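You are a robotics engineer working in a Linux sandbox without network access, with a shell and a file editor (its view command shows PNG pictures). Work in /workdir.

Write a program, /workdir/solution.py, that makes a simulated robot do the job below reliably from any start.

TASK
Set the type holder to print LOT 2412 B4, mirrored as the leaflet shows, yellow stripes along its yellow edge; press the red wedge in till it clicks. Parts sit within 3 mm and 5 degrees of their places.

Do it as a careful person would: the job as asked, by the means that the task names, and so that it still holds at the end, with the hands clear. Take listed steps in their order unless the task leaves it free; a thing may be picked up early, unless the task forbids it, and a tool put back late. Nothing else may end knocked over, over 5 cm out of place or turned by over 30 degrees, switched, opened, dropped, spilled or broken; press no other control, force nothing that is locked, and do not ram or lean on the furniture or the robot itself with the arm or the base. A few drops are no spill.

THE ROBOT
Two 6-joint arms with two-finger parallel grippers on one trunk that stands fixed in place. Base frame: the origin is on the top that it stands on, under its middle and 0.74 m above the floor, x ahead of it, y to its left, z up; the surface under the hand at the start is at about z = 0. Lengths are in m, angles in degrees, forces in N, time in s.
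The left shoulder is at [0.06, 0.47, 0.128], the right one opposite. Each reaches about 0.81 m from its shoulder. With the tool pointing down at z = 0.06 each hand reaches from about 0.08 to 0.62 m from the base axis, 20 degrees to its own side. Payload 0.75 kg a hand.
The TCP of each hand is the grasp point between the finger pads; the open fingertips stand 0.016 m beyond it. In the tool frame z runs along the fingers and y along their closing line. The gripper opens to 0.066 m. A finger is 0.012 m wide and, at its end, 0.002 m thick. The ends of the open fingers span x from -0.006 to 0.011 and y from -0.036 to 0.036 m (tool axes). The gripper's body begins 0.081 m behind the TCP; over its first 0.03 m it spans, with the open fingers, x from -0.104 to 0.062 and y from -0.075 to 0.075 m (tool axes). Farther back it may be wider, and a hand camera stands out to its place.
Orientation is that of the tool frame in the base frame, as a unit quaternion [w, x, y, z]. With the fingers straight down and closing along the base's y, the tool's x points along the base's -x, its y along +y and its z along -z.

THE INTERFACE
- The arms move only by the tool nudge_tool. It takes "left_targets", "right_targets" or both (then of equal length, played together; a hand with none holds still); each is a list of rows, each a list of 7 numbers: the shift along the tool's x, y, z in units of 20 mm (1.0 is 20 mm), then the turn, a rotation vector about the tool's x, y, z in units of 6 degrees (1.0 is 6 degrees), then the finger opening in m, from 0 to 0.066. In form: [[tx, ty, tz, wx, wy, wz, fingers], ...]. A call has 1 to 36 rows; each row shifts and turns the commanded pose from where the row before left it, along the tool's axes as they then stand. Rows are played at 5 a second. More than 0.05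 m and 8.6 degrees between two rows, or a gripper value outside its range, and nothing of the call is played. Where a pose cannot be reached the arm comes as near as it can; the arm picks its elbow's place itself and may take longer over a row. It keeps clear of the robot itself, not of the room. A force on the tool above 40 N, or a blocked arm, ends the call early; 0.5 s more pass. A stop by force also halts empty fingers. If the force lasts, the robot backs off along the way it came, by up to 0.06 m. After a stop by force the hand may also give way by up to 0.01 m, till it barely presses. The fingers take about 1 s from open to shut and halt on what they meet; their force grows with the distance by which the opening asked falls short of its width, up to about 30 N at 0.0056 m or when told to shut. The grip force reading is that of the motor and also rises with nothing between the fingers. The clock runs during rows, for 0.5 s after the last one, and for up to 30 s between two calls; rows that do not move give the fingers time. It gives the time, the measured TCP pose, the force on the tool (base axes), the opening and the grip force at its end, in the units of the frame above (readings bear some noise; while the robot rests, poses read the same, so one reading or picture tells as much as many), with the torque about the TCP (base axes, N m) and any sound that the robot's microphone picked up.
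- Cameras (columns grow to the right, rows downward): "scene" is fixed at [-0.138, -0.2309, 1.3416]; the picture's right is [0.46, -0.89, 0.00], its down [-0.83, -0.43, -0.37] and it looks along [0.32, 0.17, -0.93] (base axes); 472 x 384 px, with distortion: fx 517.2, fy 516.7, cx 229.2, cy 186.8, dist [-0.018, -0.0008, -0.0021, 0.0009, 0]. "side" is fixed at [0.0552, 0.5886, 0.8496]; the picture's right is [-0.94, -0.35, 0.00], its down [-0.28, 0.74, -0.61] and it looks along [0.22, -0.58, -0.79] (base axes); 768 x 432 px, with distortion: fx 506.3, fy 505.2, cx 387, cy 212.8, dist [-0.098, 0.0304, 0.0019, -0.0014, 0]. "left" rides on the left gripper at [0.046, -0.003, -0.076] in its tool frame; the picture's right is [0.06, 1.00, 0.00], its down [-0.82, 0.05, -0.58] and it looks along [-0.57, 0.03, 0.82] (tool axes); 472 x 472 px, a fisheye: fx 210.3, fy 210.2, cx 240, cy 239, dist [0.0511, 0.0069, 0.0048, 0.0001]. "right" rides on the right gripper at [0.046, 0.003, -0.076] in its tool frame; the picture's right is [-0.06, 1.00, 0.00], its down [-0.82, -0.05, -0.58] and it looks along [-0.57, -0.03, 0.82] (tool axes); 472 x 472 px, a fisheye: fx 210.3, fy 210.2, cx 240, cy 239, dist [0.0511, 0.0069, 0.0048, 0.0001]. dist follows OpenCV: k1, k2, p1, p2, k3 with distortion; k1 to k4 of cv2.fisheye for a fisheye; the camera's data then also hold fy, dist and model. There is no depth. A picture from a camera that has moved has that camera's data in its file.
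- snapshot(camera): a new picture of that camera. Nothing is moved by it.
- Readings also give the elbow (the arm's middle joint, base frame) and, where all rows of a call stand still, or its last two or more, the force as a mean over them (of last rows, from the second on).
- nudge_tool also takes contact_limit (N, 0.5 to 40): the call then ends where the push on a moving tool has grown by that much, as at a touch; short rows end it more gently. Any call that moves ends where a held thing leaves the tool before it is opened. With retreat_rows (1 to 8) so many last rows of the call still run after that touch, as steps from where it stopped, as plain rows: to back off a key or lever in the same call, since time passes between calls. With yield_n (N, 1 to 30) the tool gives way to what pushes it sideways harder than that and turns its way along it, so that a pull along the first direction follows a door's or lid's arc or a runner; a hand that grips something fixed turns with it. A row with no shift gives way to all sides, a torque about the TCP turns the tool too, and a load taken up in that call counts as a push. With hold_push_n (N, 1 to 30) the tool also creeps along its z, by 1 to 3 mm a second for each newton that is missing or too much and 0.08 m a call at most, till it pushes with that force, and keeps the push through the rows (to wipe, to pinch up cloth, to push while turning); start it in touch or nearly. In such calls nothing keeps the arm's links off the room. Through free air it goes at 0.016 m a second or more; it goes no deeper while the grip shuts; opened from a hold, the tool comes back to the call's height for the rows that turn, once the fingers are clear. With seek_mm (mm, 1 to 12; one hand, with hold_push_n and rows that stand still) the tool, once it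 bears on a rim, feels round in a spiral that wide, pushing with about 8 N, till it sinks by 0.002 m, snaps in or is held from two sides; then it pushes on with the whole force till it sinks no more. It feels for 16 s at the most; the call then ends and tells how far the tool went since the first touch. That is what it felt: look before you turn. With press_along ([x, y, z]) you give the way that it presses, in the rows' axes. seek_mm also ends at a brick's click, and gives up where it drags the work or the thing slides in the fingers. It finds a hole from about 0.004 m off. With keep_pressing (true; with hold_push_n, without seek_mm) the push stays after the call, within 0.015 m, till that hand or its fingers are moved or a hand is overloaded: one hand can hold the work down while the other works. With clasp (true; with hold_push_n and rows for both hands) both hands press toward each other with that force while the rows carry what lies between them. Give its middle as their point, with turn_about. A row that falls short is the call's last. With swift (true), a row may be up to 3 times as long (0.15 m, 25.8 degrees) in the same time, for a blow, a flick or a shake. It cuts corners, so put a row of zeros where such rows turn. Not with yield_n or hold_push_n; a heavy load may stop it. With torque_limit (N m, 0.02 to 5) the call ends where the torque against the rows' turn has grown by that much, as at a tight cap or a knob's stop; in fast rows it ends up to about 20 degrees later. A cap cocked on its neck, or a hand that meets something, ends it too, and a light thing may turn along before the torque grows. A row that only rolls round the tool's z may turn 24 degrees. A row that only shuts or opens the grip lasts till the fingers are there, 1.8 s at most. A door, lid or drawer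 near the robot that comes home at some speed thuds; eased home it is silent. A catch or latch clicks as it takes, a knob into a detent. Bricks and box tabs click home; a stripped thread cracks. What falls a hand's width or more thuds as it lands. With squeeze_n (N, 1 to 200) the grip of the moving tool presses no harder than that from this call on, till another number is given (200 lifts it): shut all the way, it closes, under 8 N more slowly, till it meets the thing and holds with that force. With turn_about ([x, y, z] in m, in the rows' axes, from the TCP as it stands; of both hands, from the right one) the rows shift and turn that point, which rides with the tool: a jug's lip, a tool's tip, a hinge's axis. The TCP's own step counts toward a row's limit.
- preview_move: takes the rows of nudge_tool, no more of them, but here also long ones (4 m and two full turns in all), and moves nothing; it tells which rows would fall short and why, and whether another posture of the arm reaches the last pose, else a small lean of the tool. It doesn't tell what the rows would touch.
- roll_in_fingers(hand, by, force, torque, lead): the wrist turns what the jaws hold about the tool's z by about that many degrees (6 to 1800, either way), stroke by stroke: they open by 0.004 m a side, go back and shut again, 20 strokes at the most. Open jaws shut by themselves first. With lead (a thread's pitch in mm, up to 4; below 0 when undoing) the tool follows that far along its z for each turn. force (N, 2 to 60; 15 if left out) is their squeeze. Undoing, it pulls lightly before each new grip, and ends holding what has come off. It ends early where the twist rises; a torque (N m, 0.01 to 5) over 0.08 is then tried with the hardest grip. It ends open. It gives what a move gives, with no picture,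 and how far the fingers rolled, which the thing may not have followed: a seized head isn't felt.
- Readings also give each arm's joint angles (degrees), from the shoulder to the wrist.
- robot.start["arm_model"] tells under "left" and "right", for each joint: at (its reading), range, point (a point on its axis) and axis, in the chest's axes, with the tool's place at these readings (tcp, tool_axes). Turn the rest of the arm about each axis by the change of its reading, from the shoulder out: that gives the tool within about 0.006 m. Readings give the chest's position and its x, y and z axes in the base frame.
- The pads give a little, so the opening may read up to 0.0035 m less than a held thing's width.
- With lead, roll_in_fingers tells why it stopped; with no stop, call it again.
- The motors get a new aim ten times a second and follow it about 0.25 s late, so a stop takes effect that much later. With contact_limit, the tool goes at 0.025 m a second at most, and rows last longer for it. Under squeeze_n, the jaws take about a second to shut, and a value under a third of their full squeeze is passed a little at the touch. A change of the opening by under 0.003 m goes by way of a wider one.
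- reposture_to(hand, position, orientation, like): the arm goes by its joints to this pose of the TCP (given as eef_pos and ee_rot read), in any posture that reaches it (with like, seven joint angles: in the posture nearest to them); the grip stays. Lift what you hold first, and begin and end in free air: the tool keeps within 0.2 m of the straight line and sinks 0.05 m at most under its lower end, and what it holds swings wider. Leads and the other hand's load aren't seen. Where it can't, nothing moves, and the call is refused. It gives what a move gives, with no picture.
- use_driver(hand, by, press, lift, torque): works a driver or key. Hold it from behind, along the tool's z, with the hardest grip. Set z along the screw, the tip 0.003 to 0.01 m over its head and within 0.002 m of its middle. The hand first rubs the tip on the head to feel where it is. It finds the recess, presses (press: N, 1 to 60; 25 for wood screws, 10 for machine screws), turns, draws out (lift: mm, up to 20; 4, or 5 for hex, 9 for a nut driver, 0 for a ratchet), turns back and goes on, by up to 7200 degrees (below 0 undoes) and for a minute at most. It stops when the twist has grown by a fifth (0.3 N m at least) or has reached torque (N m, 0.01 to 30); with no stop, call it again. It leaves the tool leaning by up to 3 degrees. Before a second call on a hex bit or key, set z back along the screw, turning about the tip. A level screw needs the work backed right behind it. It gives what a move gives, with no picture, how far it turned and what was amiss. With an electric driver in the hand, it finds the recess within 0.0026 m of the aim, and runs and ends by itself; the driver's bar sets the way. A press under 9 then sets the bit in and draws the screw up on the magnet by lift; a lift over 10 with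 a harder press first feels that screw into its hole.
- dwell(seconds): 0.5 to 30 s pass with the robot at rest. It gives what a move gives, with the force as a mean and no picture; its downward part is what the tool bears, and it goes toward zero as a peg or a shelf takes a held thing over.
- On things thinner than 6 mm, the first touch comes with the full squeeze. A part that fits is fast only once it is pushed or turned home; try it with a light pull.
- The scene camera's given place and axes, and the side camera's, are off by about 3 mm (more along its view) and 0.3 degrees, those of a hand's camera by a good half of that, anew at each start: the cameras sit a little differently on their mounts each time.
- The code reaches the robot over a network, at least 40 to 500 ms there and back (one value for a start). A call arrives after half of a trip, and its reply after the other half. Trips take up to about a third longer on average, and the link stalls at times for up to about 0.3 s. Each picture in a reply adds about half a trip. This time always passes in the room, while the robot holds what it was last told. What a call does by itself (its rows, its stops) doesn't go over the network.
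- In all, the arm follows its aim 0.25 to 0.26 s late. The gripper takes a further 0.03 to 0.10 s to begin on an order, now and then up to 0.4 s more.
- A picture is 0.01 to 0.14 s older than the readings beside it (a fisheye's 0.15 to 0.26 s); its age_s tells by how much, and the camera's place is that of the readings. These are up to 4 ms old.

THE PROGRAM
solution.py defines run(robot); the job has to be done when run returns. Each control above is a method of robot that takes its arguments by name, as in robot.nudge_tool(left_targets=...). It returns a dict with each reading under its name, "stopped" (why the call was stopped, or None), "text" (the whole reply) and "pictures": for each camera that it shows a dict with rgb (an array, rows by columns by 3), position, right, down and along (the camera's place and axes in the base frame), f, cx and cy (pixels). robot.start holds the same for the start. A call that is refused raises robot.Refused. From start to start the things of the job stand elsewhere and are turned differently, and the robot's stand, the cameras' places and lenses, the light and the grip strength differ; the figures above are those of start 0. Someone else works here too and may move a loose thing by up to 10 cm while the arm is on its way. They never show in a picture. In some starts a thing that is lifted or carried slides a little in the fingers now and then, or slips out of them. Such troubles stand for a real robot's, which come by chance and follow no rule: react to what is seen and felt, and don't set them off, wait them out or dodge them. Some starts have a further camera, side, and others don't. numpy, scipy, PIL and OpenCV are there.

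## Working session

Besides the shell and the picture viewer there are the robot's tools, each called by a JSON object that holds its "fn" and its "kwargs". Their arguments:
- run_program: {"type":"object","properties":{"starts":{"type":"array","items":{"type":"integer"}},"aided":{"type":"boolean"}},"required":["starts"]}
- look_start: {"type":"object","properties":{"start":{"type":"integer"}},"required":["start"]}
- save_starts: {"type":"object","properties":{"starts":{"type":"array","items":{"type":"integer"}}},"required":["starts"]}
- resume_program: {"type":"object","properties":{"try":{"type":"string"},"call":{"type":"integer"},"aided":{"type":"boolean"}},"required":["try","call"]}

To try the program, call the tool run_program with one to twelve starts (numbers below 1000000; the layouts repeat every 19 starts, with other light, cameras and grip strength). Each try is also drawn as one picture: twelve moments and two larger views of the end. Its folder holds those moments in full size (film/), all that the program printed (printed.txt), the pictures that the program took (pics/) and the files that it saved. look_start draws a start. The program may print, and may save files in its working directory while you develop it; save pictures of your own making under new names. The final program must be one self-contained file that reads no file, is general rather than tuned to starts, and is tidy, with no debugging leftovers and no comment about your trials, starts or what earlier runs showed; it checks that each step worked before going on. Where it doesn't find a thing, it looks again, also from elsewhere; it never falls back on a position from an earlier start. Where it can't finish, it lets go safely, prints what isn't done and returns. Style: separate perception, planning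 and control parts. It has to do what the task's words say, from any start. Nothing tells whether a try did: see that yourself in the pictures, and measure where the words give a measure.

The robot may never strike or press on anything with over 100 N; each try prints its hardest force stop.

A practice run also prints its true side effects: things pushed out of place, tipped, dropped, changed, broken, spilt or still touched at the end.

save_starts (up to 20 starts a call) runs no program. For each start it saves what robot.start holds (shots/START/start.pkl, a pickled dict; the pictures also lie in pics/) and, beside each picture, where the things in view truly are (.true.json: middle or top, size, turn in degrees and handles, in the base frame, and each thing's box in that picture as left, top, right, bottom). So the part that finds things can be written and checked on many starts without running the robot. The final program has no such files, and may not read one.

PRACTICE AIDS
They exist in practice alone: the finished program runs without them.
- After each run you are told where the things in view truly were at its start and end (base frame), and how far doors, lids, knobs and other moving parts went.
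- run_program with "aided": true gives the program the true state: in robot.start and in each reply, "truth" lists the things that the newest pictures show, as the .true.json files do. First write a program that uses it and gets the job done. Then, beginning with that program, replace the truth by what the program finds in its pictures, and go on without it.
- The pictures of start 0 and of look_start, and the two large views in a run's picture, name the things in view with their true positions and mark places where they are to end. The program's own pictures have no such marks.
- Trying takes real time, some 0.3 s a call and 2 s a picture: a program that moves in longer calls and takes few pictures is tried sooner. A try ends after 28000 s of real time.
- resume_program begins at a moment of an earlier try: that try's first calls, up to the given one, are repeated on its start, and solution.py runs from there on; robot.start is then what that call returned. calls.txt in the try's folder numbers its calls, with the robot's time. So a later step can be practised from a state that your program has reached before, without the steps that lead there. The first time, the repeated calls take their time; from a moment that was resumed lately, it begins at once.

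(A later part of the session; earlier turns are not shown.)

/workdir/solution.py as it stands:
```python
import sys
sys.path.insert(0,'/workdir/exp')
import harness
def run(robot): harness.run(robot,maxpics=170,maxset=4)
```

```bash
cd /workdir; cat src/j_job.py; cat build.py
```

```text
# ---------------------------------------------------------------- control: the job

class Setback(Exception):
    """A step did not work. The job goes on from what can be seen."""


class Unfinished(Exception):
    """The job cannot go on."""


class Job:
    SETBACKS = 30

    def __init__(self, robot):
        self.robot = robot
        arms = [Arm(robot, hand) for hand in ("left", "right")]
        self.arms = {arm.model: arm for arm in arms}
        self.world = World(robot.start, list(self.arms))
        self.planner = Planner(self.world, list(self.arms))
        self.active, self.load, self.locked, self.calibrated = None, None, False, []
        self.inspected = []
        for arm in arms:
            self.world.take_in(arm.model, arm.joints, arm.width, None, robot.start["pictures"][arm.hand])

    # moving and looking

    def look(self):
        arm = self.active
        picture = self.robot.snapshot(camera=arm.hand)["pictures"][arm.hand]
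        return self.world.take_in(arm.model, arm.joints, arm.width, self.load, picture)

    @property
    def seat(self):
        """Pose of the held piece in the tool frame."""
        return self.active.model.camera_mount() @ self.load.seen

    def tool_boxes(self):
        return hand_boxes(self.active.width) + ([self.load.thing.form.box(self.seat)] if self.load else [])

    def follow(self, route, free=True):
        arm = self.active
        played = arm.follow(route, free)
        if self.load and arm.width < 5 * MM:
            self.world.traces[self.load.thing.label] = arm.pose[:3, 3]
            self.load = None
            raise Setback("the piece has left the fingers")
        if not played or free and np.linalg.norm(difference(arm.model.pose(route[-1][0]), arm.pose)[:3]) > 0.025:
            self.planner.failures.append((arm.model, route[-1][0]))
            raise Setback(f"the {arm.hand} arm did not get there ({arm.reply['stopped']})")

    def glide(self, pose, stride=5 * MM, free=True):
        """A short move of the tool."""
        joints = self.active.model.joints_for(pose)
        if joints is None or np.abs(joints - self.active.joints).max() > 40 * DEG:
            self.planner.failures.append((self.active.model, self.active.joints))
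            raise Setback("a pose is out of reach")
        self.follow([(joints, stride)], free)

    def rise(self):
        """Takes the tool straight up to where it can travel, drawing it in a little if that is out of reach."""
        arm = self.active
        pose = raised(arm.pose)
        if pose[2, 3] > arm.pose[2, 3] + 8 * MM:
            inward = unit((arm.model.shoulder - pose[:3, 3]) * (1, 1, 0))
            poses = [moved(pose, inward * shift) for shift in (0, 0.005, 0.015, 0.04)]
            self.glide(next((pose for pose in poses if arm.model.joints_for(pose) is not None), pose), 12 * MM)

    def travel(self, model, joints):
        """Takes an arm through free air to these joint angles, after parking the other one."""
        for other in self.arms if self.active is None or self.active.model is not model else ():
            if other is not model and np.abs(self.arms[other].joints - self.planner.parking(other)).max() > 15 * DEG:
                self.active = self.arms[other]
                self.travel(other, self.planner.parking(other))
        self.active = arm = self.arms[model]
        self.rise()
        route = None if joints is None else self.planner.route(model, arm.joints, joints, self.tool_boxes())
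        if route is None:
            self.planner.failures += [(model, joints)] * (joints is not None)
            raise Setback("no free way there")
        arm.settle()
        self.follow([(stop, 0.03 if self.load else 0.04) for stop in route])

    def approach(self, model, pose, height):
        """Brings the tool to a height over a pose, from above."""
        self.travel(model, model.joints_for(raised(pose)))
        self.glide(moved(pose, Z * height), 8 * MM)

    def view(self, point, aim, appeal=lambda camera: 0, models=None):
        """Looks at a point from a new side."""
        if self.load:
            choice = self.planner.viewpoint([self.active.model], point, aim, appeal, self.tool_boxes())
        else:
            choice = self.planner.viewpoint(models or list(self.arms), point, aim, appeal)
        if choice is None:
            return None
        self.travel(*choice)
        return self.look()

    # finding things

    def search(self, model):
        """Looks at the most promising ground on this arm's side that is still to be searched."""
        joints, point = self.planner.search_view(model, self.world.unseen * (GROUND[:, 1] * model.shoulder[1] > -0.02))
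        if joints is not None:
            self.travel(model, joints)
            self.look()
        self.world.unseen[np.linalg.norm(GROUND - point, axis=1) < 0.03] = 0

    def calibrate(self, model):
        """Shows the holder to an arm's camera from several sides, once it has been found."""
        if self.world.holder is not None and model not in self.calibrated:
            for aim in (0.03, 0, 0.15), (0.06, 0.05, 0.12), (0.02, -0.04, 0.1):
                self.view(self.world.holder.latest[:3, 3], np.array(aim), models=[model])
            self.calibrated.append(model)

    def survey(self):
        """Calibrates the arms and searches the table till all things are found."""
        world = self.world
        for model in self.arms:
            self.calibrate(model)
            for _ in range(14):
                if world.unseen[GROUND[:, 1] * model.shoulder[1] > 0].sum() > 25 and (world.missing() or world.holder is None):
                    self.search(model)
                    self.calibrate(model)
        self.find_holder()
        for model in self.arms:
            self.calibrate(model)
        world.note_furniture()

    def search_on(self):
        world = self.world
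        if not world.unseen.any():
            world.unseen[:] = 1
        side = GROUND[np.argmax(world.unseen), 1] + 1e-6
        self.search(next(model for model in self.arms if model.shoulder[1] * side > 0))

    def find_holder(self):
        for attempt in range(14):
            holder = self.world.holder
            if holder is not None and holder.misses == 0:
                return
            if holder is not None and attempt < 3:
                self.view(holder.latest[:3, 3], np.array([0.046, 0, 0.19]))
            elif not self.load:
                self.search_on()
        raise (Setback if self.load else Unfinished)("the holder is not to be found")

    def inspect(self, thing):
        """Looks closely at a piece; at a lying one from the sides to which its face may be turned."""
        point = thing.box.pose[:3, 3]
        self.inspected.append(point)
        if thing.form.rest in ("side", "end"):
            self.view(point, np.array([-0.05, 0, 0.075]), lambda camera: 6 * abs(unit(camera[:3, 3] - point) @ thing.latest[:3, 0]))
        else:
            self.view(point, np.array([0.02, 0, 0.08]))

    def inspections(self, thing):
        return sum(bool(thing.box.holds(point, 0.01)) for point in self.inspected)

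    def find_piece(self, label):
        """The pieces that bear this label, or else a type that must be turned over to be read."""
        world = self.world
        for _ in range(60):
            if world.labelled(label):
                world.unseen[world.unseen > 1] = 0
                return world.labelled(label)
            unread = sorted(world.labelled(None), key=lambda thing: -thing.clarity) if label in GLYPHS else []
            unsure = [thing for thing in world.pieces if thing.reading is not None and label in GLYPHS and not self.inspections(thing)
                      and thing.reading[GLYPHS.index(label)] > 0.8 * thing.reading.max()]
            if unread and self.inspections(unread[0]) < (1 if unread[0].faced or unread[0].form.rest == "down" else 4):
                self.inspect(unread[0])
            elif unread:
                return unread[:1]
            elif label in world.traces or None in world.traces:
                world.suspect(world.traces.pop(label if label in world.traces else None))
            elif unsure and world.unseen.max() <= 1:
                self.inspect(unsure[0])
            else:
                self.search_on()
        raise Unfinished(f"no '{label}' is to be found")

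    # handling a piece

    def pick(self, transfer):
        """Grips a piece and lifts it. Returns False if a close look calls for a new plan."""
        world, thing, grip, model = self.world, transfer.thing, transfer.grip, transfer.model
        label, arm = thing.label, self.arms[model]

        def as_planned():
            view = self.look()
            if thing.view is not view and thing in world.pieces and view.shows(thing.box.corners()).mean() > 0.5:
                thing.misses += 1
            return thing in world.pieces and thing.label == label and \
                self.planner.stance(model, thing.latest @ grip.tool, grip.opening, self.planner.obstacles(thing)) < np.inf

        arm.opening = grip.opening
        self.approach(model, thing.latest @ grip.tool, 0.024)
        if not as_planned():
            return False
        if thing.misses:
            world.forget(thing)
            return False
        for heights in (14, 6, 0), (6, 0), (6, 0):
            for height in heights:
                self.glide(moved(thing.latest @ grip.tool, Z * height * MM))
            if not as_planned():
                return False
            miss = np.abs(difference(thing.latest @ grip.tool, arm.pose))
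            if (miss < np.r_[np.array([1.8, 2.5, 1.8]) * MM, np.array([3, 5, 5]) * DEG]).all():
                break
        else:
            self.planner.failures.append((model, arm.joints))
            raise Setback("the fingers do not get round the piece")
        seat = inverse(arm.pose) @ thing.latest
        arm.set_fingers(0)
        world.forget(thing)
        if abs(arm.width + 1 * MM - grip.width) > 2.5 * MM:
            arm.set_fingers(grip.opening)
            raise Setback("the grip does not have the piece's width")
        self.load = Load(thing, inverse(model.camera_mount()) @ frame(grip.tool[:3, :3].T, seat[:3, 3] * (1, 0, 1)))
        self.rise()
        return True

    def release(self):
        arm = self.active
        arm.set_fingers(min(arm.width + 10 * MM, 0.066))
        self.load = None
        self.rise()

    def look_at_load(self):
        view = self.look()
        if not self.load.visible:
            raise Setback("the piece does not show in the fingers")
        return view

    def put_down(self, goal):
        """Sets the held piece down on the table."""
        model, thing = self.active.model, self.load.thing
        self.travel(model, model.joints_for(raised(goal @ inverse(self.seat))))
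        self.look_at_load()
        room = Box(frame(None, thing.form.box(goal).pose[:3, 3]), np.array([0.019, 0.019, 0.002]))
        obstacles = self.planner.obstacles()
        if gaps([room], obstacles[1:]).min() < 0 or self.planner.stance(model, goal @ inverse(self.seat), self.active.width + 8 * MM, obstacles) == np.inf:
            raise Setback("the place for the piece is not free")
        for height in 15, 5, -1.2:
            self.glide(moved(goal @ inverse(self.seat), Z * height * MM), 8 * MM if height > 5 else 4 * MM, height > 0)
        self.release()
        self.world.traces[thing.label] = goal[:3, 3]
        self.look()

    def insert(self, turned):
        """Sets the held piece into the channel against the row."""
        world, arm = self.world, self.active
        wedge = self.load.thing.form.kind == "wedge"

        def goal(gap, height, across=0.0):
            return moved(self.planner.slot_pose(turned, gap, height), world.holder.latest[:3, 1] * across) @ inverse(self.seat)

        def place():
            return apply(inverse(world.holder.latest), (arm.pose @ self.seat)[:3, 3])

        def look():
            before = world.holder.latest
            view = self.look_at_load()
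            if world.holder.view is not view:
                world.holder.misses += 1
            world.read_row(view)
            return world.holder.misses == 0 and np.abs(difference(before, world.holder.latest) / np.repeat([6 * MM, 6 * DEG], 3)).max() < 1

        for attempt in range(5):
            self.find_holder()
            if self.planner.stance(arm.model, goal(SIDE_GAP, FLOOR), arm.width + 8 * MM, self.planner.obstacles(holder=False)) == np.inf:
                break
            self.travel(arm.model, arm.model.joints_for(raised(goal(SIDE_GAP, FLOOR))))
            world.loosen_holder()
            if not look():
                continue
            for height in 20, 11, 4:
                self.glide(goal(SIDE_GAP, RIM + height * MM))
            if wedge:
                self.glide(goal(0, RIM + 4 * MM), 1.5 * MM, False)
                world.loosen_holder()
            if not look():
                continue
            gap = 0.3 * MM if wedge else SIDE_GAP
            self.glide(goal(gap, RIM + 1.5 * MM), 1.5 * MM, not wedge)
            self.glide(goal(gap, RIM - 4 * MM), 2 * MM, False)
            if place()[2] > RIM - 2.3 * MM:
                world.loosen_holder()
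                start = place()[1] if look() else None
                for across in [] if start is None else -np.sign(place()[1]) * np.array([1.2, 2.4, 3.6, 4.8, 0, -1.6, -3.2, -4.8]) * MM:
                    self.glide(goal(gap, RIM - 4 * MM, across), 1 * MM, False)
                    if place()[2] < RIM - 2.3 * MM:
                        break
                else:
                    self.rise()
                    continue
            self.glide(goal(gap, FLOOR + 0.8 * MM, place()[1]), 2.5 * MM, False)
            if wedge:
                self.press_home()
            else:
                self.glide(goal(-0.3 * MM, FLOOR + 0.8 * MM, place()[1]), 1.5 * MM, False)
            world.loosen_holder()
            if look() and place()[2] < FLOOR + 3.5 * MM and abs(place()[1]) < 2 * MM:
                world.row.append(min(place()[0], SLOTS[len(world.row)]))
                self.release()
                return self.check_newest()
            self.rise()
        raise Setback("the piece does not go into the holder")

    def press_home(self):
        """Presses the held wedge down, harder and harder, till it clicks."""
        arm = self.active
        for force in 8, 12, 16, 20:
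            if not arm.clicks:
                arm.bear(0.8 * (arm.force * (0.5, 0.5, 1) - Z * force))
        self.locked = arm.clicks > 0
        for _ in range(2):
            if arm.force[2] > 6:
                arm.bear(0.8 * (arm.force * (0.5, 0.5, 1) - Z * 2))

    def check_newest(self):
        """Makes sure that the piece just set stands in its slot."""
        world, index = self.world, len(self.world.row) - 1
        world.loosen_holder()
        view = self.look()
        for _ in range(2):
            verdict = world.read_row(view)[index] if view is not None and world.holder.view is view else None
            if verdict:
                return
            self.find_holder()
            view = self.view(apply(world.holder.latest, [world.row[index], 0, 0.03]), np.array([0.035, 0, 0.07]))
        raise Unfinished(f"'{ROW[index]}' does not stand right in the holder")

    def advance(self):
        """Brings the next piece of the row one step nearer to its slot."""
        self.find_holder()
        label = ROW[len(self.world.row)]
        things = self.find_piece(label)
        transfer = cheapest(filter(None, (self.planner.next_transfer(thing) for thing in things)))
        if transfer is None:
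            for thing in things:
                self.world.forget(thing)
            raise Setback(f"no way to move '{label}'")
        if self.pick(transfer):
            self.insert(transfer.goal) if transfer.slotted else self.put_down(transfer.goal)

    def free_hand(self):
        """Lifts the hand, and puts down what it still holds."""
        if self.active is None:
            return
        self.rise()
        if self.load:
            arm, thing = self.active, self.load.thing
            grip = Grip(inverse(self.seat), arm.width, arm.width + 10 * MM, 0)
            transfer = self.planner.set_down(thing, [(0, arm.model, grip)], arm.pose[:3, 3], lambda spot: 0)
            if transfer is None:
                raise Unfinished("there is no place to put the held piece")
            self.put_down(transfer.goal)

    def work(self):
        surveyed = False
        for _ in range(self.SETBACKS):
            try:
                self.free_hand()
                if not surveyed:
                    self.survey()
                    surveyed = True
                for _ in range(80):
                    if len(self.world.row) == len(ROW):
                        return
                    self.advance()
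            except Setback as setback:
                print("Trying again:", setback)
        raise Unfinished("too many steps have failed")

    def retire(self):
        """Lets go of whatever is held and takes both hands away."""
        for _ in range(3):
            try:
                self.free_hand()
                for model in sorted(self.arms, key=lambda model: self.arms[model] is not self.active):
                    self.travel(model, self.planner.parking(model))
                return
            except (Setback, Unfinished) as trouble:
                print("While withdrawing:", trouble)


def run(robot):
    job = Job(robot)
    try:
        job.work()
    except (Unfinished, robot.Refused) as reason:
        print("Stopped:", reason)
    job.retire()
    left = [f"'{label}' is not set" for label in ROW[len(job.world.row):]] + ["the wedge has not clicked"] * (not job.locked)
    print("Not done: " + ", ".join(left) if left else "Done: the row is set and the wedge has clicked.")
"""dev: build.py final | dev [options as python statements]"""
import glob,sys
src=''.join(open(f).read() for f in sorted(glob.glob('/workdir/src/[a-z]_*.py')))
open('/workdir/exp/sol.py','w').write(src)
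if sys.argv[1]=='final': open('/workdir/solution.py','w').write(src)
elif sys.argv[1]=='dev': open('/workdir/solution.py','w').write(f"import sys\nsys.path.insert(0,'/workdir/exp')\nimport harness\ndef run(robot): harness.run(robot,{','.join(sys.argv[2:])})\n")
print(len(src.split('\n')),'lines')
```

```bash
cd /workdir; cat exp/harness.py; echo ------; cat exp/ed.py; echo -----; cat exp/ov.py; echo -----; cat exp/t17.py; echo ----; cat exp/rp.py; echo ----; cat exp/sm.py
```

```text
import pickle,time,sys,traceback,shutil,os,copy
import numpy as np
import sol as S
from sol import MM,DEG
np.set_printoptions(precision=1,suppress=True,linewidth=220,formatter={'float':'{:.1f}'.format,'int':str})
NAMES={'letter l':'L','letter o':'O','letter t':'T','letter b':'B','figure one':'1','figure two':'2','figure four':'4','figure three':'3','figure five':'5','figure seven':'7','figure eight':'8','brass':'space','lock':'wedge'}
def label(t):
    for k,v in NAMES.items():
        if t['name'].startswith(k+' '): return v
def tpose(t):
    T=S.flat_frame(*t['centre'][:2],t['foot_top_z'][0],t['yaw']*DEG)
    return T@S.frame(None,(0,-0.037,0)) if 'holder' in t['name'] else T
def readlog(path):
    out=[]
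    with open(path,'rb') as f:
        while True:
            try: out.append(pickle.load(f))
            except Exception: return out
class Stop(BaseException): pass
class Logger:
    def __init__(s,robot,start=None,n=0,write=True):
        s.robot=robot; s.start=start or robot.start; s.Refused=robot.Refused; s.n=n; s.t=0; s.truth=[]; s.f=open('log.pkl','wb') if write else None; s.put('start',{},s.start); s.t0=time.time(); s.pics=0
    def put(s,*e):
        if s.f: pickle.dump(e,s.f); s.f.flush()
    def call(s,name,kw):
        r=getattr(s.robot,name)(**kw); s.n+=1; s.put(name,kw,r); s.t=r.get('t',s.t)
        if name=='snapshot': s.truth=r.get('truth',[]); s.pics+=1; s.picture=r['pictures'][kw['camera']]
        else:
            extra=[l for l in r['text'].split('\n') if l and not l.startswith(('t:','left','right','chest'))]
            if extra or r['stopped']: say('TEXT',r['stopped'],extra)
        return r
    def nudge_tool(s,**kw): return s.call('nudge_tool',kw)
    def snapshot(s,**kw): return s.call('snapshot',kw)
    def preview_move(s,**kw): return s.call('preview_move',kw)
    def dwell(s,**kw): return s.call('dwell',kw)
class Replay:
    class Refused(Exception): pass
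    def __init__(s,log): s.log=log; s.start=log[0][2]; s.i=0
    def __getattr__(s,name):
        def f(**kw):
            s.i+=1
            if s.i>=len(s.log): raise Stop('log ends')
            if s.log[s.i][0]!=name or list(kw)!=list(s.log[s.i][1]): raise Stop(f'diverged at {s.i}')
            return s.log[s.i][2]
        return f
R=None; JOB=None; HOOK=None; OPT={}
OUT=sys.stdout
def say(*a): print(f'[{R.n} {R.t:.0f}s]',*a,flush=True,file=OUT)
def echo(*a):
    say('PRINT',*a)
    if OUT is not sys.stdout: print(f'[{R.n}]',*a)
    if a[0]=='Trying again:':
        OPT['maxset']=OPT.get('maxset',99)-1
        if OPT['maxset']<=0: raise Stop('maxset')
S.print=echo
def name(t): return f"{t.label}{'' if t.form.rest=='upright' else ':'+t.form.rest}"
def where(T): return np.r_[T[:3,3]/MM,S.heading(T[:3,0])/DEG]
FORMS=[f for k in S.FORMS.values() for f in k]+[S.HOLDER]
class P(pickle.Pickler):
    def persistent_id(s,o):
        if isinstance(o,S.Form): return FORMS.index(o)
        if isinstance(o,Logger): return 'robot'
        if isinstance(o,np.ndarray) and o.size>100000: return 'big'
class U(pickle.Unpickler):
    def persistent_load(s,i): return R if i=='robot' else None if i=='big' else FORMS[i]
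def wrap(cls,method,before=None,after=None):
    if not hasattr(cls,method): return
    old=getattr(cls,method)
    def new(self,*a,**k):
        if before: before(self,*a,**k)
        r=old(self,*a,**k)
        if after: after(self,r,*a,**k)
        return r
    setattr(cls,method,new)
def listing(w): return ' '.join(f'{name(t)}({t.latest[0,3]/MM:.0f},{t.latest[1,3]/MM:.0f},{t.latest[2,3]/MM:.0f})' for t in w.pieces)
def looked(job,view,*a,**k):
    w=job.world; arm=job.active; seen=[t for t in w.pieces if t.view is view]; H=w.holder
    msg=f"look#{R.pics} {sys._getframe(2).f_code.co_name[:6]} {arm.hand[0]} {(arm.pose[:3,3]/MM).round().astype(int)} d={view.doubt[0]/MM:.1f}/{view.doubt[1]/DEG:.2f} "+','.join(name(t) for t in seen)
    if H is not None and H.view is view: msg+=f' H{where(H.latest)}'
    elif H is not None and H.misses: msg+=' H-missed'
    if job.load:
        P_=arm.pose@job.seat; msg+=f' load{"" if job.load.visible else " UNSEEN"} seat{job.seat[:3,3]/MM} p{np.arctan2(job.seat[0,2],-job.seat[2,2])/DEG:.0f}'
        if H is not None and H.view is view: msg+=f' inH{where(S.inverse(H.latest)@P_)}'
        th=[t for t in R.truth if 'holder' in t['name']]; tp=[t for t in R.truth if label(t)==job.load.thing.label and np.linalg.norm(np.array(t['centre'])-P_[:3,3])<.05]
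        if th and tp and H is not None and H.view is view:
            t=min(tp,key=lambda t:np.linalg.norm(np.array(t['centre'])-P_[:3,3]-.011*S.Z)); f=job.load.thing.form
            e=(S.apply(S.inverse(H.latest)@P_,f.middle+(.8*MM if f.kind=='type' else .2*MM)*S.Z)-S.apply(S.inverse(tpose(th[0])),t['centre']))/MM; tilt=np.arccos(P_[2,2])/DEG
            msg+=f" err{e} tilt {tilt:.0f}/{t['tilt']}"+(' SLIDE' if np.abs(e).max()>3.2 or abs(tilt-t['tilt'])>5 else '')
    say(msg)
    if HOOK: HOOK(job,view)
    if R.pics>=OPT.get('maxpics',999): raise Stop('maxpics')
def advancing(job):
    if R.f:
        S.Job=OLD
        with open(f'ck{R.n}.pkl','wb') as f: P(f).dump(job)
    say('== advance',len(job.world.row),np.array(job.world.row)/MM-S.SLOTS[:len(job.world.row)]/MM,f'real {time.time()-R.t0:.0f}s cpu {time.process_time():.0f}s')
    if len(job.world.row)>=OPT.get('upto',99): raise Stop('upto')
def picking(job,t):
    z=t.grip.tool[:3,2]; say(f"pick {name(t.thing)} {where(t.thing.latest)} {job.arms[t.model].hand} lean {np.arccos(-z[2])/DEG:.0f} open {t.grip.opening/MM:.0f} cost {t.cost:.1f}",'-> slot' if t.slotted else f'-> {where(t.goal)} tilt {np.arccos(t.goal[2,2])/DEG:.0f}')
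def glided(job,r,pose,*a,**k):
    if OPT.get('glides',True):
        arm=job.active; say('   glide',sys._getframe(2).f_code.co_name,f'z={pose[2,3]/MM:.1f} err(tool)',S.difference(pose,arm.pose)/np.repeat([MM,DEG],3),'F',arm.force,f'w {arm.width/MM:.1f}')
wrap(S.Job,'look',None,looked); wrap(S.Job,'advance',advancing); wrap(S.Job,'pick',picking); wrap(S.Job,'glide',None,glided)
wrap(S.Job,'survey',None,lambda job,r:say('surveyed',listing(job.world),'missing',job.world.missing(),'trays',[np.r_[where(t.pose)[[0,1,3]],2*t.half[:2]/MM] for t in job.world.trays],'leaflet',where(job.world.leaflet),job.world.leaflet_score,[m.errors/np.r_[[DEG]*6,[MM]*3,[DEG]*3,[MM]*3,[DEG]*3] for m in job.arms]))
wrap(S.World,'forget',lambda w,t:say('forget',name(t),where(t.latest)))
wrap(S.World,'read_row',None,lambda w,r,v:say('   row',''.join('?' if x is None else '+' if x else 'X' for x in r),(np.array(w.row)-S.SLOTS[:len(w.row)])/MM) if r else None)
wrap(S.Arm,'set_fingers',None,lambda a,r,*k:say(f'   fingers {k[0]/MM:.0f} -> {a.width/MM:.1f}'))
wrap(S.Arm,'bear',None,lambda a,r,*k:say('   bear',k[0],'F',a.force,a.pose[:3,3]/MM))
OLD=S.Job
def run(robot,resume=None,write=True,patch=None,**opt):
    global R,JOB,OUT
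    if write: OUT=open('trace.txt','w')
    OPT.update(opt)
    if write: shutil.copy(S.__file__,'sol.py')
    if patch: exec(open(patch).read(),globals())
    if resume:
        R=Logger(robot,n=resume[1],write=write); JOB=U(open(f'/workdir/runs/{resume[0]}/ck{resume[1]}.pkl','rb')).load(); S.Job=lambda r:JOB
    else:
        R=Logger(robot,write=write)
        def make(r):
            global JOB
            JOB=OLD(r); return JOB
        S.Job=make
    try: S.run(R)
    except Stop as e: echo('STOP',e)
    except Exception: traceback.print_exc(file=sys.stdout)
    echo(f'end real {time.time()-R.t0:.0f}s cpu {time.process_time():.0f}s pics {R.pics}')
------
def sub(path, old, new, count=1):
    path='/workdir/src/'+path; s=open(path).read()
    assert s.count(old)>=1, (path, old[:60], 'missing')
    assert s.count(old)==count, (path, old[:60], s.count(old))
    open(path,'w').write(s.replace(old,new))
def between(path, first, last, new):
    """replace from `first` up to (not including) `last`"""
    path='/workdir/src/'+path; s=open(path).read()
    assert s.count(first)==1,(path,first,s.count(first))
    i=s.index(first); j=len(s) if last is None else s.index(last,i+len(first))
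    open(path,'w').write(s[:i]+new+s[j:])
-----
# overlay of the believed holder and pieces: ov.py RUN looks...
exec(open('/workdir/exp/dev.py').read())
def mkview(L):
    view=View(L['pic'],L['pose'],L['doubt'],L['mount'],L['width']); view.screens=leaflet_boxes(L['leaflet'])+POLE
    if L['load']: view.load=formof(L['load'][1],L['load'][2]).box(L['load'][4])
    return view
def formof(kind,rest): return [f for f in FORMS[kind] if f.rest==rest][0]
def rowboxes(L): return lambda H:[upright_form(l).box(H@frame(None,(x,0,FLOOR))) for l,x in zip(ROW,L['row'])]
def over(L,items,k=1.4,rows=(0,400),text=''):
    view=mkview(L); im=cv2.resize(L['pic']['rgb'][rows[0]:rows[1],:,::-1],None,fx=k,fy=k,interpolation=cv2.INTER_CUBIC)
    for form,P,col,scr in items:
        i,_=form.edges_from(apply(inverse(P),view.eye)); X_=apply(P,form.points[i]); ok=view.shows(X_,None,scr); uv=(view.pixels(X_)[ok]-(0,rows[0])+.5)*k-.5
        for u in uv: cv2.circle(im,tuple((u*8).astype(int)),8,col,-1,cv2.LINE_AA,3)
    cv2.putText(im,f"{L['n']}{L['hand'][0]} {text}",(3,20),0,.6,(0,255,0),2)
    return im
if __name__=='__main__':
    LL=pickle.load(open(f'/workdir/exp/looks_{sys.argv[1]}.pkl','rb')); T=[]
    for i in map(int,sys.argv[2:]):
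        L=LL[i-1]; T.append(over(L,[(HOLDER,L['holder'],(255,0,255),rowboxes(L)(L['holder']))]+[(formof(k,r),P,(0,255,0) if s else (0,0,255),()) for l,k,r,P,s in L['pieces']]))
    sheet(T,2)
-----
__name__='x'
exec(open('/workdir/exp/ov.py').read())
LL=pickle.load(open(f'/workdir/exp/looks_{sys.argv[1]}.pkl','rb')); T=[]
for i in map(int,sys.argv[2:]):
    L=LL[i-1]; view=mkview(L); old=[p for p in LL[i-2]['pieces']+L['pieces'] if p[0] is None]
    l,k,r,P,_=old[0]; tr=min((t for t in L['truth'] if label(t)),key=lambda t:np.linalg.norm(np.array(t['centre'])-P[:3,3]))
    msg=f"{i} was {r} true z{tr['centre'][2]} tilt {tr['tilt']}"; items=[]
    for f in FORMS['type'][1:2]+FORMS['type'][3:]:
        s=fit_edges(view,f,P,placing_doubt(view,P[:3,3]))
        if s: identify(view,s,()); msg+=f" | {f.rest} s{s.support:.2f} w{s.weakest:.2f} sh{s.shown:.2f} m{s.merit:.2f} z{s.pose[2,3]/MM:.1f}"; items.append((f,s.pose,(0,255,0) if f.rest=='side' else (255,0,255),()))
    print(msg); im=over(L,items,4,(0,472)); c=(view.pixels(apply(P,[0,0,.01]))*4).astype(int).clip(190,1690); im=im[c[1]-170:c[1]+170,c[0]-190:c[0]+190].copy(); cv2.putText(im,str(i),(3,20),0,.6,(0,255,0),2); T.append(im)
sheet(T,4)
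----
"""replay RUN with the run's own sol.py; dumps every look as (picture, pose, mount, width, load, holder, row, truth) -> exp/looks_RUN.pkl"""
import sys,os,pickle,copy
run=sys.argv[1]; sys.path.insert(0,'/workdir/exp'); sys.path.insert(0,f'/workdir/runs/{run}')
import harness as Hn
S=Hn.S; out=[]; before={}
def pre(job): before['seen']=job.load and job.load.seen.copy()
Hn.wrap(S.Job,'look',pre)
def hook(job,view):
    w=job.world; arm=job.active
    out.append(dict(n=Hn.R.pics,pic=Hn.R.picture,pose=view.pose,doubt=view.doubt,mount=arm.model.camera_mount(),width=arm.width,hand=arm.hand,truth=Hn.R.truth,
        load=job.load and (job.load.thing.label,job.load.thing.form.kind,job.load.thing.form.rest,before['seen'],job.load.seen.copy(),job.load.visible),
        holder=w.holder and w.holder.latest,hseen=w.holder is not None and w.holder.view is view,row=list(w.row),leaflet=w.leaflet,
        pieces=[(t.label,t.form.kind,t.form.rest,t.latest,t.view is view) for t in w.pieces]))
Hn.HOOK=hook; Hn.OUT=open('/dev/null','w')
Hn.run(Hn.Replay(Hn.readlog(f'/workdir/runs/{run}/log.pkl')),write=False)
pickle.dump(out,open(f'/workdir/exp/looks_{run}.pkl','wb')); print(len(out),'looks')
----
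# one-paragraph summary of traces
import sys,re,glob
for pat in sys.argv[1:]:
  for run in sorted(glob.glob(f'/workdir/runs/{pat}*')):
    out=[]; looks=0; errs=[]; fmax=0
    for l in open(run+'/trace.txt'):
        m=re.match(r'\[(\d+) (\d+)s\] (.*)',l.rstrip())
        if not m: continue
        n,t,b=m.groups()
        if b.startswith('look#'):
            looks+=1; k=b.split()[0][5:]
            if 'SLIDE' in b: out.append(f'SLIDE#{k}'+re.search(r'err(\[.*?\]) tilt (\S+)',b).expand(r'\1\2'))
            if 'H-missed' in b: out.append(f'Hmiss#{k}')
            if 'UNSEEN' in b: out.append(f'unseen#{k}')
            e=re.search(r' err\[(.*?)\]',b)
            if e: errs.append([float(x) for x in e.group(1).split()])
        elif b.startswith('surveyed'): out.append(f'survey {looks}'+re.search(r'missing (\[.*?\])',b).group(1)); looks=0
        elif b.startswith('pick'):
            w=b.split(); out.append(f"({looks}) {n}:{w[1]}{'L' if 'left' in b else 'R'}{re.search(r'lean (\d+)',b).group(1)}"+('' if 'slot' in b else '>put')); looks=0
        elif b.startswith('PRINT'): out.append(f'<{n} {b[6:]}>')
        elif b.startswith('TEXT'): out.append(f'<{n} {b[:70]}>') if 'snap' not in b else out.append('snap')
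        elif b.lstrip().startswith('row') and 'X' in b.split()[1]: out.append('row:'+b.split()[1])
        f=re.search(r' F \[(.*?)\]',b)
        if f: fmax=max(fmax,sum(float(x)**2 for x in f.group(1).split())**.5)
    import numpy as np
    print(run.split('/')[-1],' '.join(out),f'Fmax {fmax:.0f}',*([np.percentile(errs,[5,50,95],0).T.round(1).tolist()] if errs else []),'\n')
```

```bash
cd /workdir; cat exp/t11.py; echo; python3 exp/sm.py 011_start5 | head -120; du -sh runs; df -h . | tail -1
```

```text
# detector on the truth-calibrated sets
import sys,multiprocessing as mp
exec(open('/workdir/exp/dev.py').read())
cv2.setNumThreads(1)
def tform(t): return HOLDER if 'holder' in t['name'] else FORMS['type'][1] if t['tilt']>45 else upright_form(label(t))
def mkview(S,d):
    v=View(d['pic'],d['T'],(1*MM,.25*DEG),d['M'],d['w']); v.screens=leaflet_boxes(S['leaflet']@frame(None,-8*MM*Y))+POLE+ARM_FEET+[WALL]
    return v,holder_boxes([tpose(t) for t in S['ALL'] if 'holder' in t['name']][0])
def crop(v,d,c,text):
    u=v.pixels(c[None])[0]; k=np.linalg.norm(c-v.eye)/.25*3.2; A=np.array([[k,0,80-k*u[0]],[0,k,80-k*u[1]]]); im=cv2.warpAffine(d['pic']['rgb'][...,::-1].copy(),A,(160,160),flags=cv2.INTER_CUBIC)
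    for j,t in enumerate(text): cv2.putText(im,t,(2,11+11*j if j<1 else 156),0,.38,(255,0,0),1)
    return im
def lab(q): return (GLYPHS[q.reading.argmax()] if q.reading is not None else q.form.kind)+('' if q.form.rest=='upright' else ':'+q.form.rest)
def work(f):
    S=pickle.load(open(f,'rb')); out=[]; tag=f.split('start')[1][:-4]; T0=time.process_time(); n=0
    for j,d in enumerate(S['D'][:36]):
        v,sc=mkview(S,d); F=find_pieces(v,sc); used=set(); n+=1
        for t in S['ALL']:
            if not label(t): continue
            T=tpose(t); form=tform(t); m=[s for s in F if apart(s.pose,T)<0.014]; c=T[:3,3]+Z*.01; r=np.linalg.norm(c-v.eye); el=np.degrees(np.arcsin((v.eye-c)[2]/r))
            vis=v.shows(form.box(T).corners(),None,sc).all() and r<.31 and el>48
            if m:
                q=m[0]; used.add(id(q)); good=q.form is form and (lab(q)==label(t) or form.rest!='upright'); e=difference(T,q.pose)
                if not form.directed: e[5]=wrap(2*e[5])/2
                out.append(('ok' if good else 'wrong',tag,j+1,label(t),lab(q),r,el,q.merit,vis,e,None if good else crop(v,d,c,[f'{tag}/{j+1} {label(t)}>{lab(q)}',f'r{r:.2f} e{el:.0f} m{q.merit:.2f}'])))
            elif vis: out.append(('miss',tag,j+1,label(t),'',r,el,0,vis,None,crop(v,d,c,[f'{tag}/{j+1} MISS {label(t)}',f'r{r:.2f} e{el:.0f}'])))
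        for q in F:
            if id(q) not in used: c=q.pose[:3,3]+.01*Z; out.append(('false',tag,j+1,'',lab(q),q.distance,0,q.merit,True,None,crop(v,d,c,[f'{tag}/{j+1} FALSE {lab(q)}',f'r{q.distance:.2f} m{q.merit:.2f} {c[0]:.2f},{c[1]:.2f}'])))
    return out,(time.process_time()-T0)/n
if __name__=='__main__':
    files=sorted(glob.glob('/workdir/exp/set_*.pkl'))
    if len(sys.argv)>1: files=[f for f in files if any(a in f for a in sys.argv[1:])]
    with mp.Pool(2) as p: Rr=p.map(work,files,1)
    O=[o for r in Rr for o in r[0]]; print('time',[round(r[1],2) for r in Rr])
    for vis in(True,False): print('plain' if vis else 'marginal',{k:sum(o[0]==k and o[8]==vis for o in O) for k in('ok','wrong','miss','false')})
    for k in('type','space','wedge'):
        E=np.array([np.r_[o[9][[0,1,2]]/MM,o[9][5]/DEG,o[7]] for o in O if o[0]=='ok' and (o[3]==k or k=='type' and len(o[3])==1)]); print(k,len(E),'mean',E.mean(0),'sd',E.std(0),'min merit',np.percentile(E[:,4],[0,10]))
    T=[o[-1] for o in sorted(O,key=lambda o:(not o[8],o[0])) if o[-1] is not None]; sheet(T[:63],9)

011_start5 survey 26['T'] (0) 54:LR0 (6) 77:OL0 (7) 103:None:downL34>put (5) 122:None:downL34>put (2) 128:None:downL34>put (5) 147:None:sideL34>put (4) 160:None:downL34>put (2) 166:None:downL34>put (2) 172:None:sideL34>put (3) 182:None:sideL34>put (5) 201:None:downL34>put (6) 222:None:sideL34>put (3) 231:None:sideL34>put (4) 250:TL0 (6) 273:spaceL0 (7) 298:2R12 (6) 322:4R12 (6) 345:1L0 (6) 369:2R24 SLIDE#116[-5.0 -0.0 -1.2]0/0 (7) 396:spaceL0 (6) 419:BL0 (6) 442:4R24 (6) 466:wedgeR0>put (4) 483:wedgeL0 snap <514 Done: the row is set and the wedge has clicked.> <514 end real 1118s cpu 154s pics 147> Fmax 13 [[-1.8, -0.6, 0.3], [-0.6, 0.0, 0.7], [-2.8, -1.1, 0.0]] 

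971M	runs
/dev/vda        252G  3.0G   79G   4% /
```

```bash
cd /workdir; cat exp/dev.py; grep -n "look#11[3-8]" runs/011_start5/trace.txt | cut -c1-260; sed -n '/^\[103 /,/^\[250 /p' runs/011_start5/trace.txt | grep -v "glide\|fingers" | cut -c1-150 | head -90
```

```text
import pickle,json,glob,time,os,sys
for f in sorted(glob.glob('/workdir/src/[a-j]_*.py')): exec(compile(open(f).read(),f,'exec'))
np.set_printoptions(precision=2,suppress=True,linewidth=200)
NAMES={'letter l':'L','letter o':'O','letter t':'T','letter b':'B','figure one':'1','figure two':'2','figure four':'4','figure three':'3','figure five':'5','figure seven':'7','figure eight':'8','brass':'space','lock':'wedge'}
def label(t):
    for k,v in NAMES.items():
        if t['name'].startswith(k+' '): return v
def tpose(t):
    T=flat_frame(*t['centre'][:2],t['foot_top_z'][0],t['yaw']*DEG)
    return T@frame(None,(0,-0.037,0)) if 'holder' in t['name'] else T
def quatpose(r,h):
    w,x,y,z=r[h+'_ee_rot']; return frame(Rotation.from_quat([x,y,z,w]).as_matrix(),r[h+'_eef_pos'])
def data005():
    if not os.path.exists('/workdir/exp/d005.pkl'):
        import subprocess; subprocess.run(['python3','-c','''
import sys; sys.path.insert(0,'/workdir/exp')
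from errmodel import *
st,V,obj,D=prep('005_start0'); pickle.dump((st,[dict(pic=p.p,T=p.T,M=p.M,w=p.w,truth=p.r['truth'],hand=p.h,q=p.q,good=p.n>=3 and p.rms<.5) for p in V]),open('/workdir/exp/d005.pkl','wb'))'''],cwd='/workdir')
    return pickle.load(open('/workdir/exp/d005.pkl','rb'))
def alltruth(i):
    out=[]
    for f in glob.glob(f'/workdir/shots/{i}/pics/*.true.json'):
        for t in json.load(open(f))['things']:
            if not any(t['name']==o['name'] and t['centre']==o['centre'] for o in out): out.append(t)
    return out
def draw(view,pic,sightings,k=2,crop=(0,330)):
    im=cv2.resize(pic['rgb'][crop[0]:crop[1],:,::-1],None,fx=k,fy=k,interpolation=cv2.INTER_CUBIC)
    for s in sightings:
        i,_=s.form.edges_from(apply(inverse(s.pose),view.eye)); P=apply(s.pose,s.form.points[i]); ok=view.shows(P); uv=(view.pixels(P)[ok]-(0,crop[0])+.5)*k-.5
        for u in uv: cv2.circle(im,tuple((u*8).astype(int)),6,(255,0,255),-1,cv2.LINE_AA,3)
        if len(uv): cv2.putText(im,f"{GLYPHS[s.reading.argmax()] if s.reading is not None else s.form.kind[:2]}{'' if s.form.rest=='upright' else s.form.rest} {s.merit:.2f}",tuple((uv.max(0)).astype(int)),0,.45,(255,0,0),1)
    return im
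def sheet(tiles,n,path='/workdir/v/a.png'):
    tiles=list(tiles)
    while len(tiles)%n: tiles.append(tiles[0]*0)
    cv2.imwrite(path,np.vstack([np.hstack(tiles[i:i+n]) for i in range(0,len(tiles),n)]))
381:[377 762s] look#113 as_pla r [401 -279 33] d=0.7/0.18 2
385:[381 770s] look#114 look_a r [361 42 79] d=0.4/0.14  H[334.5 42.4 0.0 -177.6] load seat[8.4 0.3 26.4] p-24 inH[-29.5 1.7 51.1 -0.1] err[-0.6 0.1 -1.9] tilt 1/1
390:[385 774s] look#115 look_a r [361 44 55] d=0.4/0.14  H[334.3 42.2 0.0 -177.5] load seat[8.2 0.3 26.3] p-24 inH[-29.7 -0.3 27.3 -0.2] err[-0.6 0.1 -0.7] tilt 0/0
396:[390 781s] look#116 look_a r [356 43 41] d=0.4/0.14  H[330.3 42.0 0.0 -177.6] load seat[8.1 0.3 26.3] p-24 inH[-29.0 0.2 13.8 0.4] err[-5.0 -0.0 -1.2] tilt 0/0 SLIDE
400:[393 785s] look#117 check_ r [354 41 82] d=0.4/0.14  H[333.6 42.1 0.0 -177.5]
403:[396 794s] look#118 search l [204 140 157] d=0.5/0.14 7,8,B,space H[333.0 42.4 0.0 -177.2]
[103 236s] look#39 view l [167 287 92] d=0.9/0.18 space,None:down
[103 236s] pick None:down [207.2 311.4 1.1 26.5] left lean 34 open 42 cost 5.0 -> [170.5 260.0 7.2 180.0] tilt 68
[106 246s] look#40 as_pla l [209 314 50] d=0.9/0.26 None:down
[110 251s] look#41 as_pla l [213 315 20] d=1.0/0.26 None:down
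[111 254s] forget None:down [210.3 313.2 -4.4 27.3]
[114 262s] look#42 look_a l [192 261 83] d=0.7/0.19 B,space load seat[10.8 0.2 22.2] p-34
[120 271s] look#43 put_do l [191 260 85] d=0.7/0.19 B,space,None:down
[120 271s] == advance 2 [-0.7 -0.7] real 281s cpu 54s
[122 276s] look#44 view l [189 241 92] d=0.8/0.18 7,None:down
[122 276s] pick None:down [188.2 259.9 0.6 0.1] left lean 34 open 42 cost 5.0 -> [175.3 211.8 7.2 -120.0] tilt 68
[125 284s] look#45 as_pla l [191 259 49] d=0.7/0.21 
[125 284s] forget None:down [188.2 259.9 0.6 0.1]
[125 284s] == advance 2 [-0.7 -0.7] real 297s cpu 57s
[128 288s] look#46 search l [154 261 162] d=0.8/0.20 8,B,space,space,None:down
[128 288s] pick None:down [187.9 260.0 2.1 0.9] left lean 34 open 42 cost 5.0 -> [175.3 211.8 7.2 -120.0] tilt 68
[131 295s] look#47 as_pla l [192 260 50] d=0.7/0.21 None:down
[135 300s] look#48 as_pla l [193 260 25] d=0.7/0.21 None:down
[136 302s] forget None:down [188.0 260.0 0.7 0.1]
[139 311s] look#49 look_a l [186 230 84] d=0.7/0.19 B,space,space H[333.9 41.7 0.0 -177.3] load seat[9.6 0.1 23.2] p-34 inH[150.3 -177.7 70.4 57.4]
[145 320s] look#50 put_do l [185 229 87] d=0.7/0.18 B,space,space,None:side H[334.0 41.8 0.0 -177.5]
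[145 320s] == advance 2 [-0.7 -0.7] real 338s cpu 64s
[147 328s] look#51 view l [197 284 75] d=0.8/0.18 7,8,None:side
[147 328s] pick None:side [181.4 224.6 1.0 -120.9] left lean 34 open 42 cost 3.7 -> [187.7 200.0 10.0 0.0] tilt 79
[151 335s] look#52 as_pla l [177 217 43] d=0.6/0.19 7,8,None:side
[155 340s] forget None:side [181.0 223.1 -0.3 -120.0]
[155 340s] look#53 as_pla l [176 215 16] d=0.6/0.19 8
[155 340s] == advance 2 [-0.7 -0.7] real 357s cpu 66s
[158 346s] look#54 search l [202 179 161] d=0.6/0.16 7,8,space,space,None:side H[333.9 41.7 0.0 -177.3]
[160 352s] look#55 view l [156 179 85] d=0.5/0.17 space,space,None:down H[334.4 41.7 0.0 -177.4]
[160 352s] pick None:down [179.4 220.7 1.1 59.2] left lean 34 open 42 cost 4.1 -> [190.0 200.0 7.7 0.0] tilt 79
[163 358s] look#56 as_pla l [184 229 45] d=0.6/0.18 space,space,None:side
[163 358s] == advance 2 [-0.7 -0.7] real 372s cpu 70s
[166 368s] look#57 view l [215 258 87] d=0.7/0.17 8,space,space,None:down H[334.2 41.7 0.0 -177.3]
[166 368s] pick None:down [182.6 225.5 1.4 60.7] left lean 34 open 42 cost 4.1 -> [190.0 200.0 7.7 0.0] tilt 79
[169 379s] look#58 as_pla l [188 235 46] d=0.6/0.17 space,space,None:side
[169 379s] == advance 2 [-0.7 -0.7] real 389s cpu 73s
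[172 384s] look#59 view l [183 173 83] d=0.5/0.17 space,None:side
[172 384s] pick None:side [180.8 223.1 -0.1 59.6] left lean 34 open 42 cost 4.3 -> [187.7 200.0 10.0 0.0] tilt 79
[175 390s] look#60 as_pla l [185 231 42] d=0.6/0.17 space,space,None:side
[179 395s] forget None:side [180.8 223.8 -0.0 59.6]
[179 395s] look#61 as_pla l [185 233 16] d=0.6/0.17 space,space
[179 395s] == advance 2 [-0.7 -0.7] real 405s cpu 76s
[182 402s] look#62 search l [171 249 165] d=0.7/0.16 7,8,space,space,None:side H[334.0 41.6 -0.0 -177.3]
[182 402s] pick None:side [181.2 224.0 1.2 58.5] left lean 34 open 42 cost 3.6 -> [187.7 200.0 10.0 0.0] tilt 79
[185 410s] look#63 as_pla l [187 232 45] d=0.6/0.17 space,space,None:side
[189 415s] look#64 as_pla l [185 232 19] d=0.6/0.17 space,space,None:side
[190 418s] forget None:side [180.9 223.7 0.6 59.6]
[193 424s] look#65 look_a l [173 199 84] d=0.6/0.18 space H[334.4 41.3 -0.0 -177.0] load seat[-1.8 0.2 20.7] p34 inH[136.5 -165.4 71.0 176.2]
[199 433s] look#66 put_do l [172 201 84] d=0.6/0.17 7,8,space H[334.3 41.5 -0.0 -177.5]
[199 433s] == advance 2 [-0.7 -0.7] real 442s cpu 80s
[201 438s] look#67 search l [156 160 158] d=0.5/0.16 8,B,space,space,None:down H[334.2 41.8 0.0 -177.4]
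[201 438s] pick None:down [177.3 200.5 1.7 0.3] left lean 34 open 42 cost 4.1 -> [190.0 180.0 7.7 0.0] tilt 79
[204 446s] look#68 as_pla l [187 200 46] d=0.5/0.15 8,B,space,None:down
[208 451s] look#69 as_pla l [186 201 21] d=0.5/0.15 B,space,None:down
[209 453s] forget None:down [177.3 200.6 2.3 -0.4]
[212 459s] look#70 look_a l [174 180 86] d=0.5/0.16 space H[334.2 41.6 -0.0 -177.4] load seat[-3.9 0.3 20.5] p35 inH[136.2 -145.6 74.8 177.8]
[218 468s] look#71 put_do l [173 181 84] d=0.5/0.16 8,space H[334.1 41.6 -0.0 -177.5]
[218 468s] == advance 2 [-0.7 -0.7] real 477s cpu 85s
[220 475s] look#72 search l [159 202 161] d=0.5/0.16 8,B,space,space,None:side
[222 479s] look#73 view l [229 179 84] d=0.5/0.16 8,space,None:side H[334.2 41.6 -0.0 -177.5]
[222 479s] pick None:side [180.1 179.6 -0.4 -0.7] left lean 34 open 42 cost 4.4 -> [187.7 180.0 10.0 0.0] tilt 79
[225 488s] forget None:side [180.1 179.6 -0.4 -0.7]
[225 488s] look#74 as_pla l [191 179 42] d=0.5/0.15 8,B,space
[225 488s] == advance 2 [-0.7 -0.7] real 496s cpu 89s
[228 497s] look#75 search l [108 244 137] d=0.6/0.16 B,space,space,None:side H[334.2 41.6 -0.0 -177.4]
[231 509s] look#76 view r [220 146 77] d=0.5/0.20 7,8,space,None:side
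[231 509s] pick None:side [179.8 179.7 -0.6 -0.7] left lean 34 open 42 cost 4.5 -> [187.7 180.0 10.0 0.0] tilt 79
[236 522s] look#77 as_pla l [188 178 40] d=0.5/0.15 8,B,space,None:side
[240 527s] look#78 as_pla l [189 181 18] d=0.5/0.15 B,space,None:side
[241 530s] forget None:side [179.9 180.0 -0.2 -0.7]
[244 536s] look#79 look_a l [173 181 85] d=0.5/0.15 space H[334.2 41.6 -0.0 -177.4] load seat[-2.9 0.2 19.7] p34 inH[139.0 -146.1 73.6 178.0]
[250 544s] look#80 put_do l [170 179 86] d=0.5/0.15 8,space,T H[334.3 41.9 -0.0 -177.3]
```

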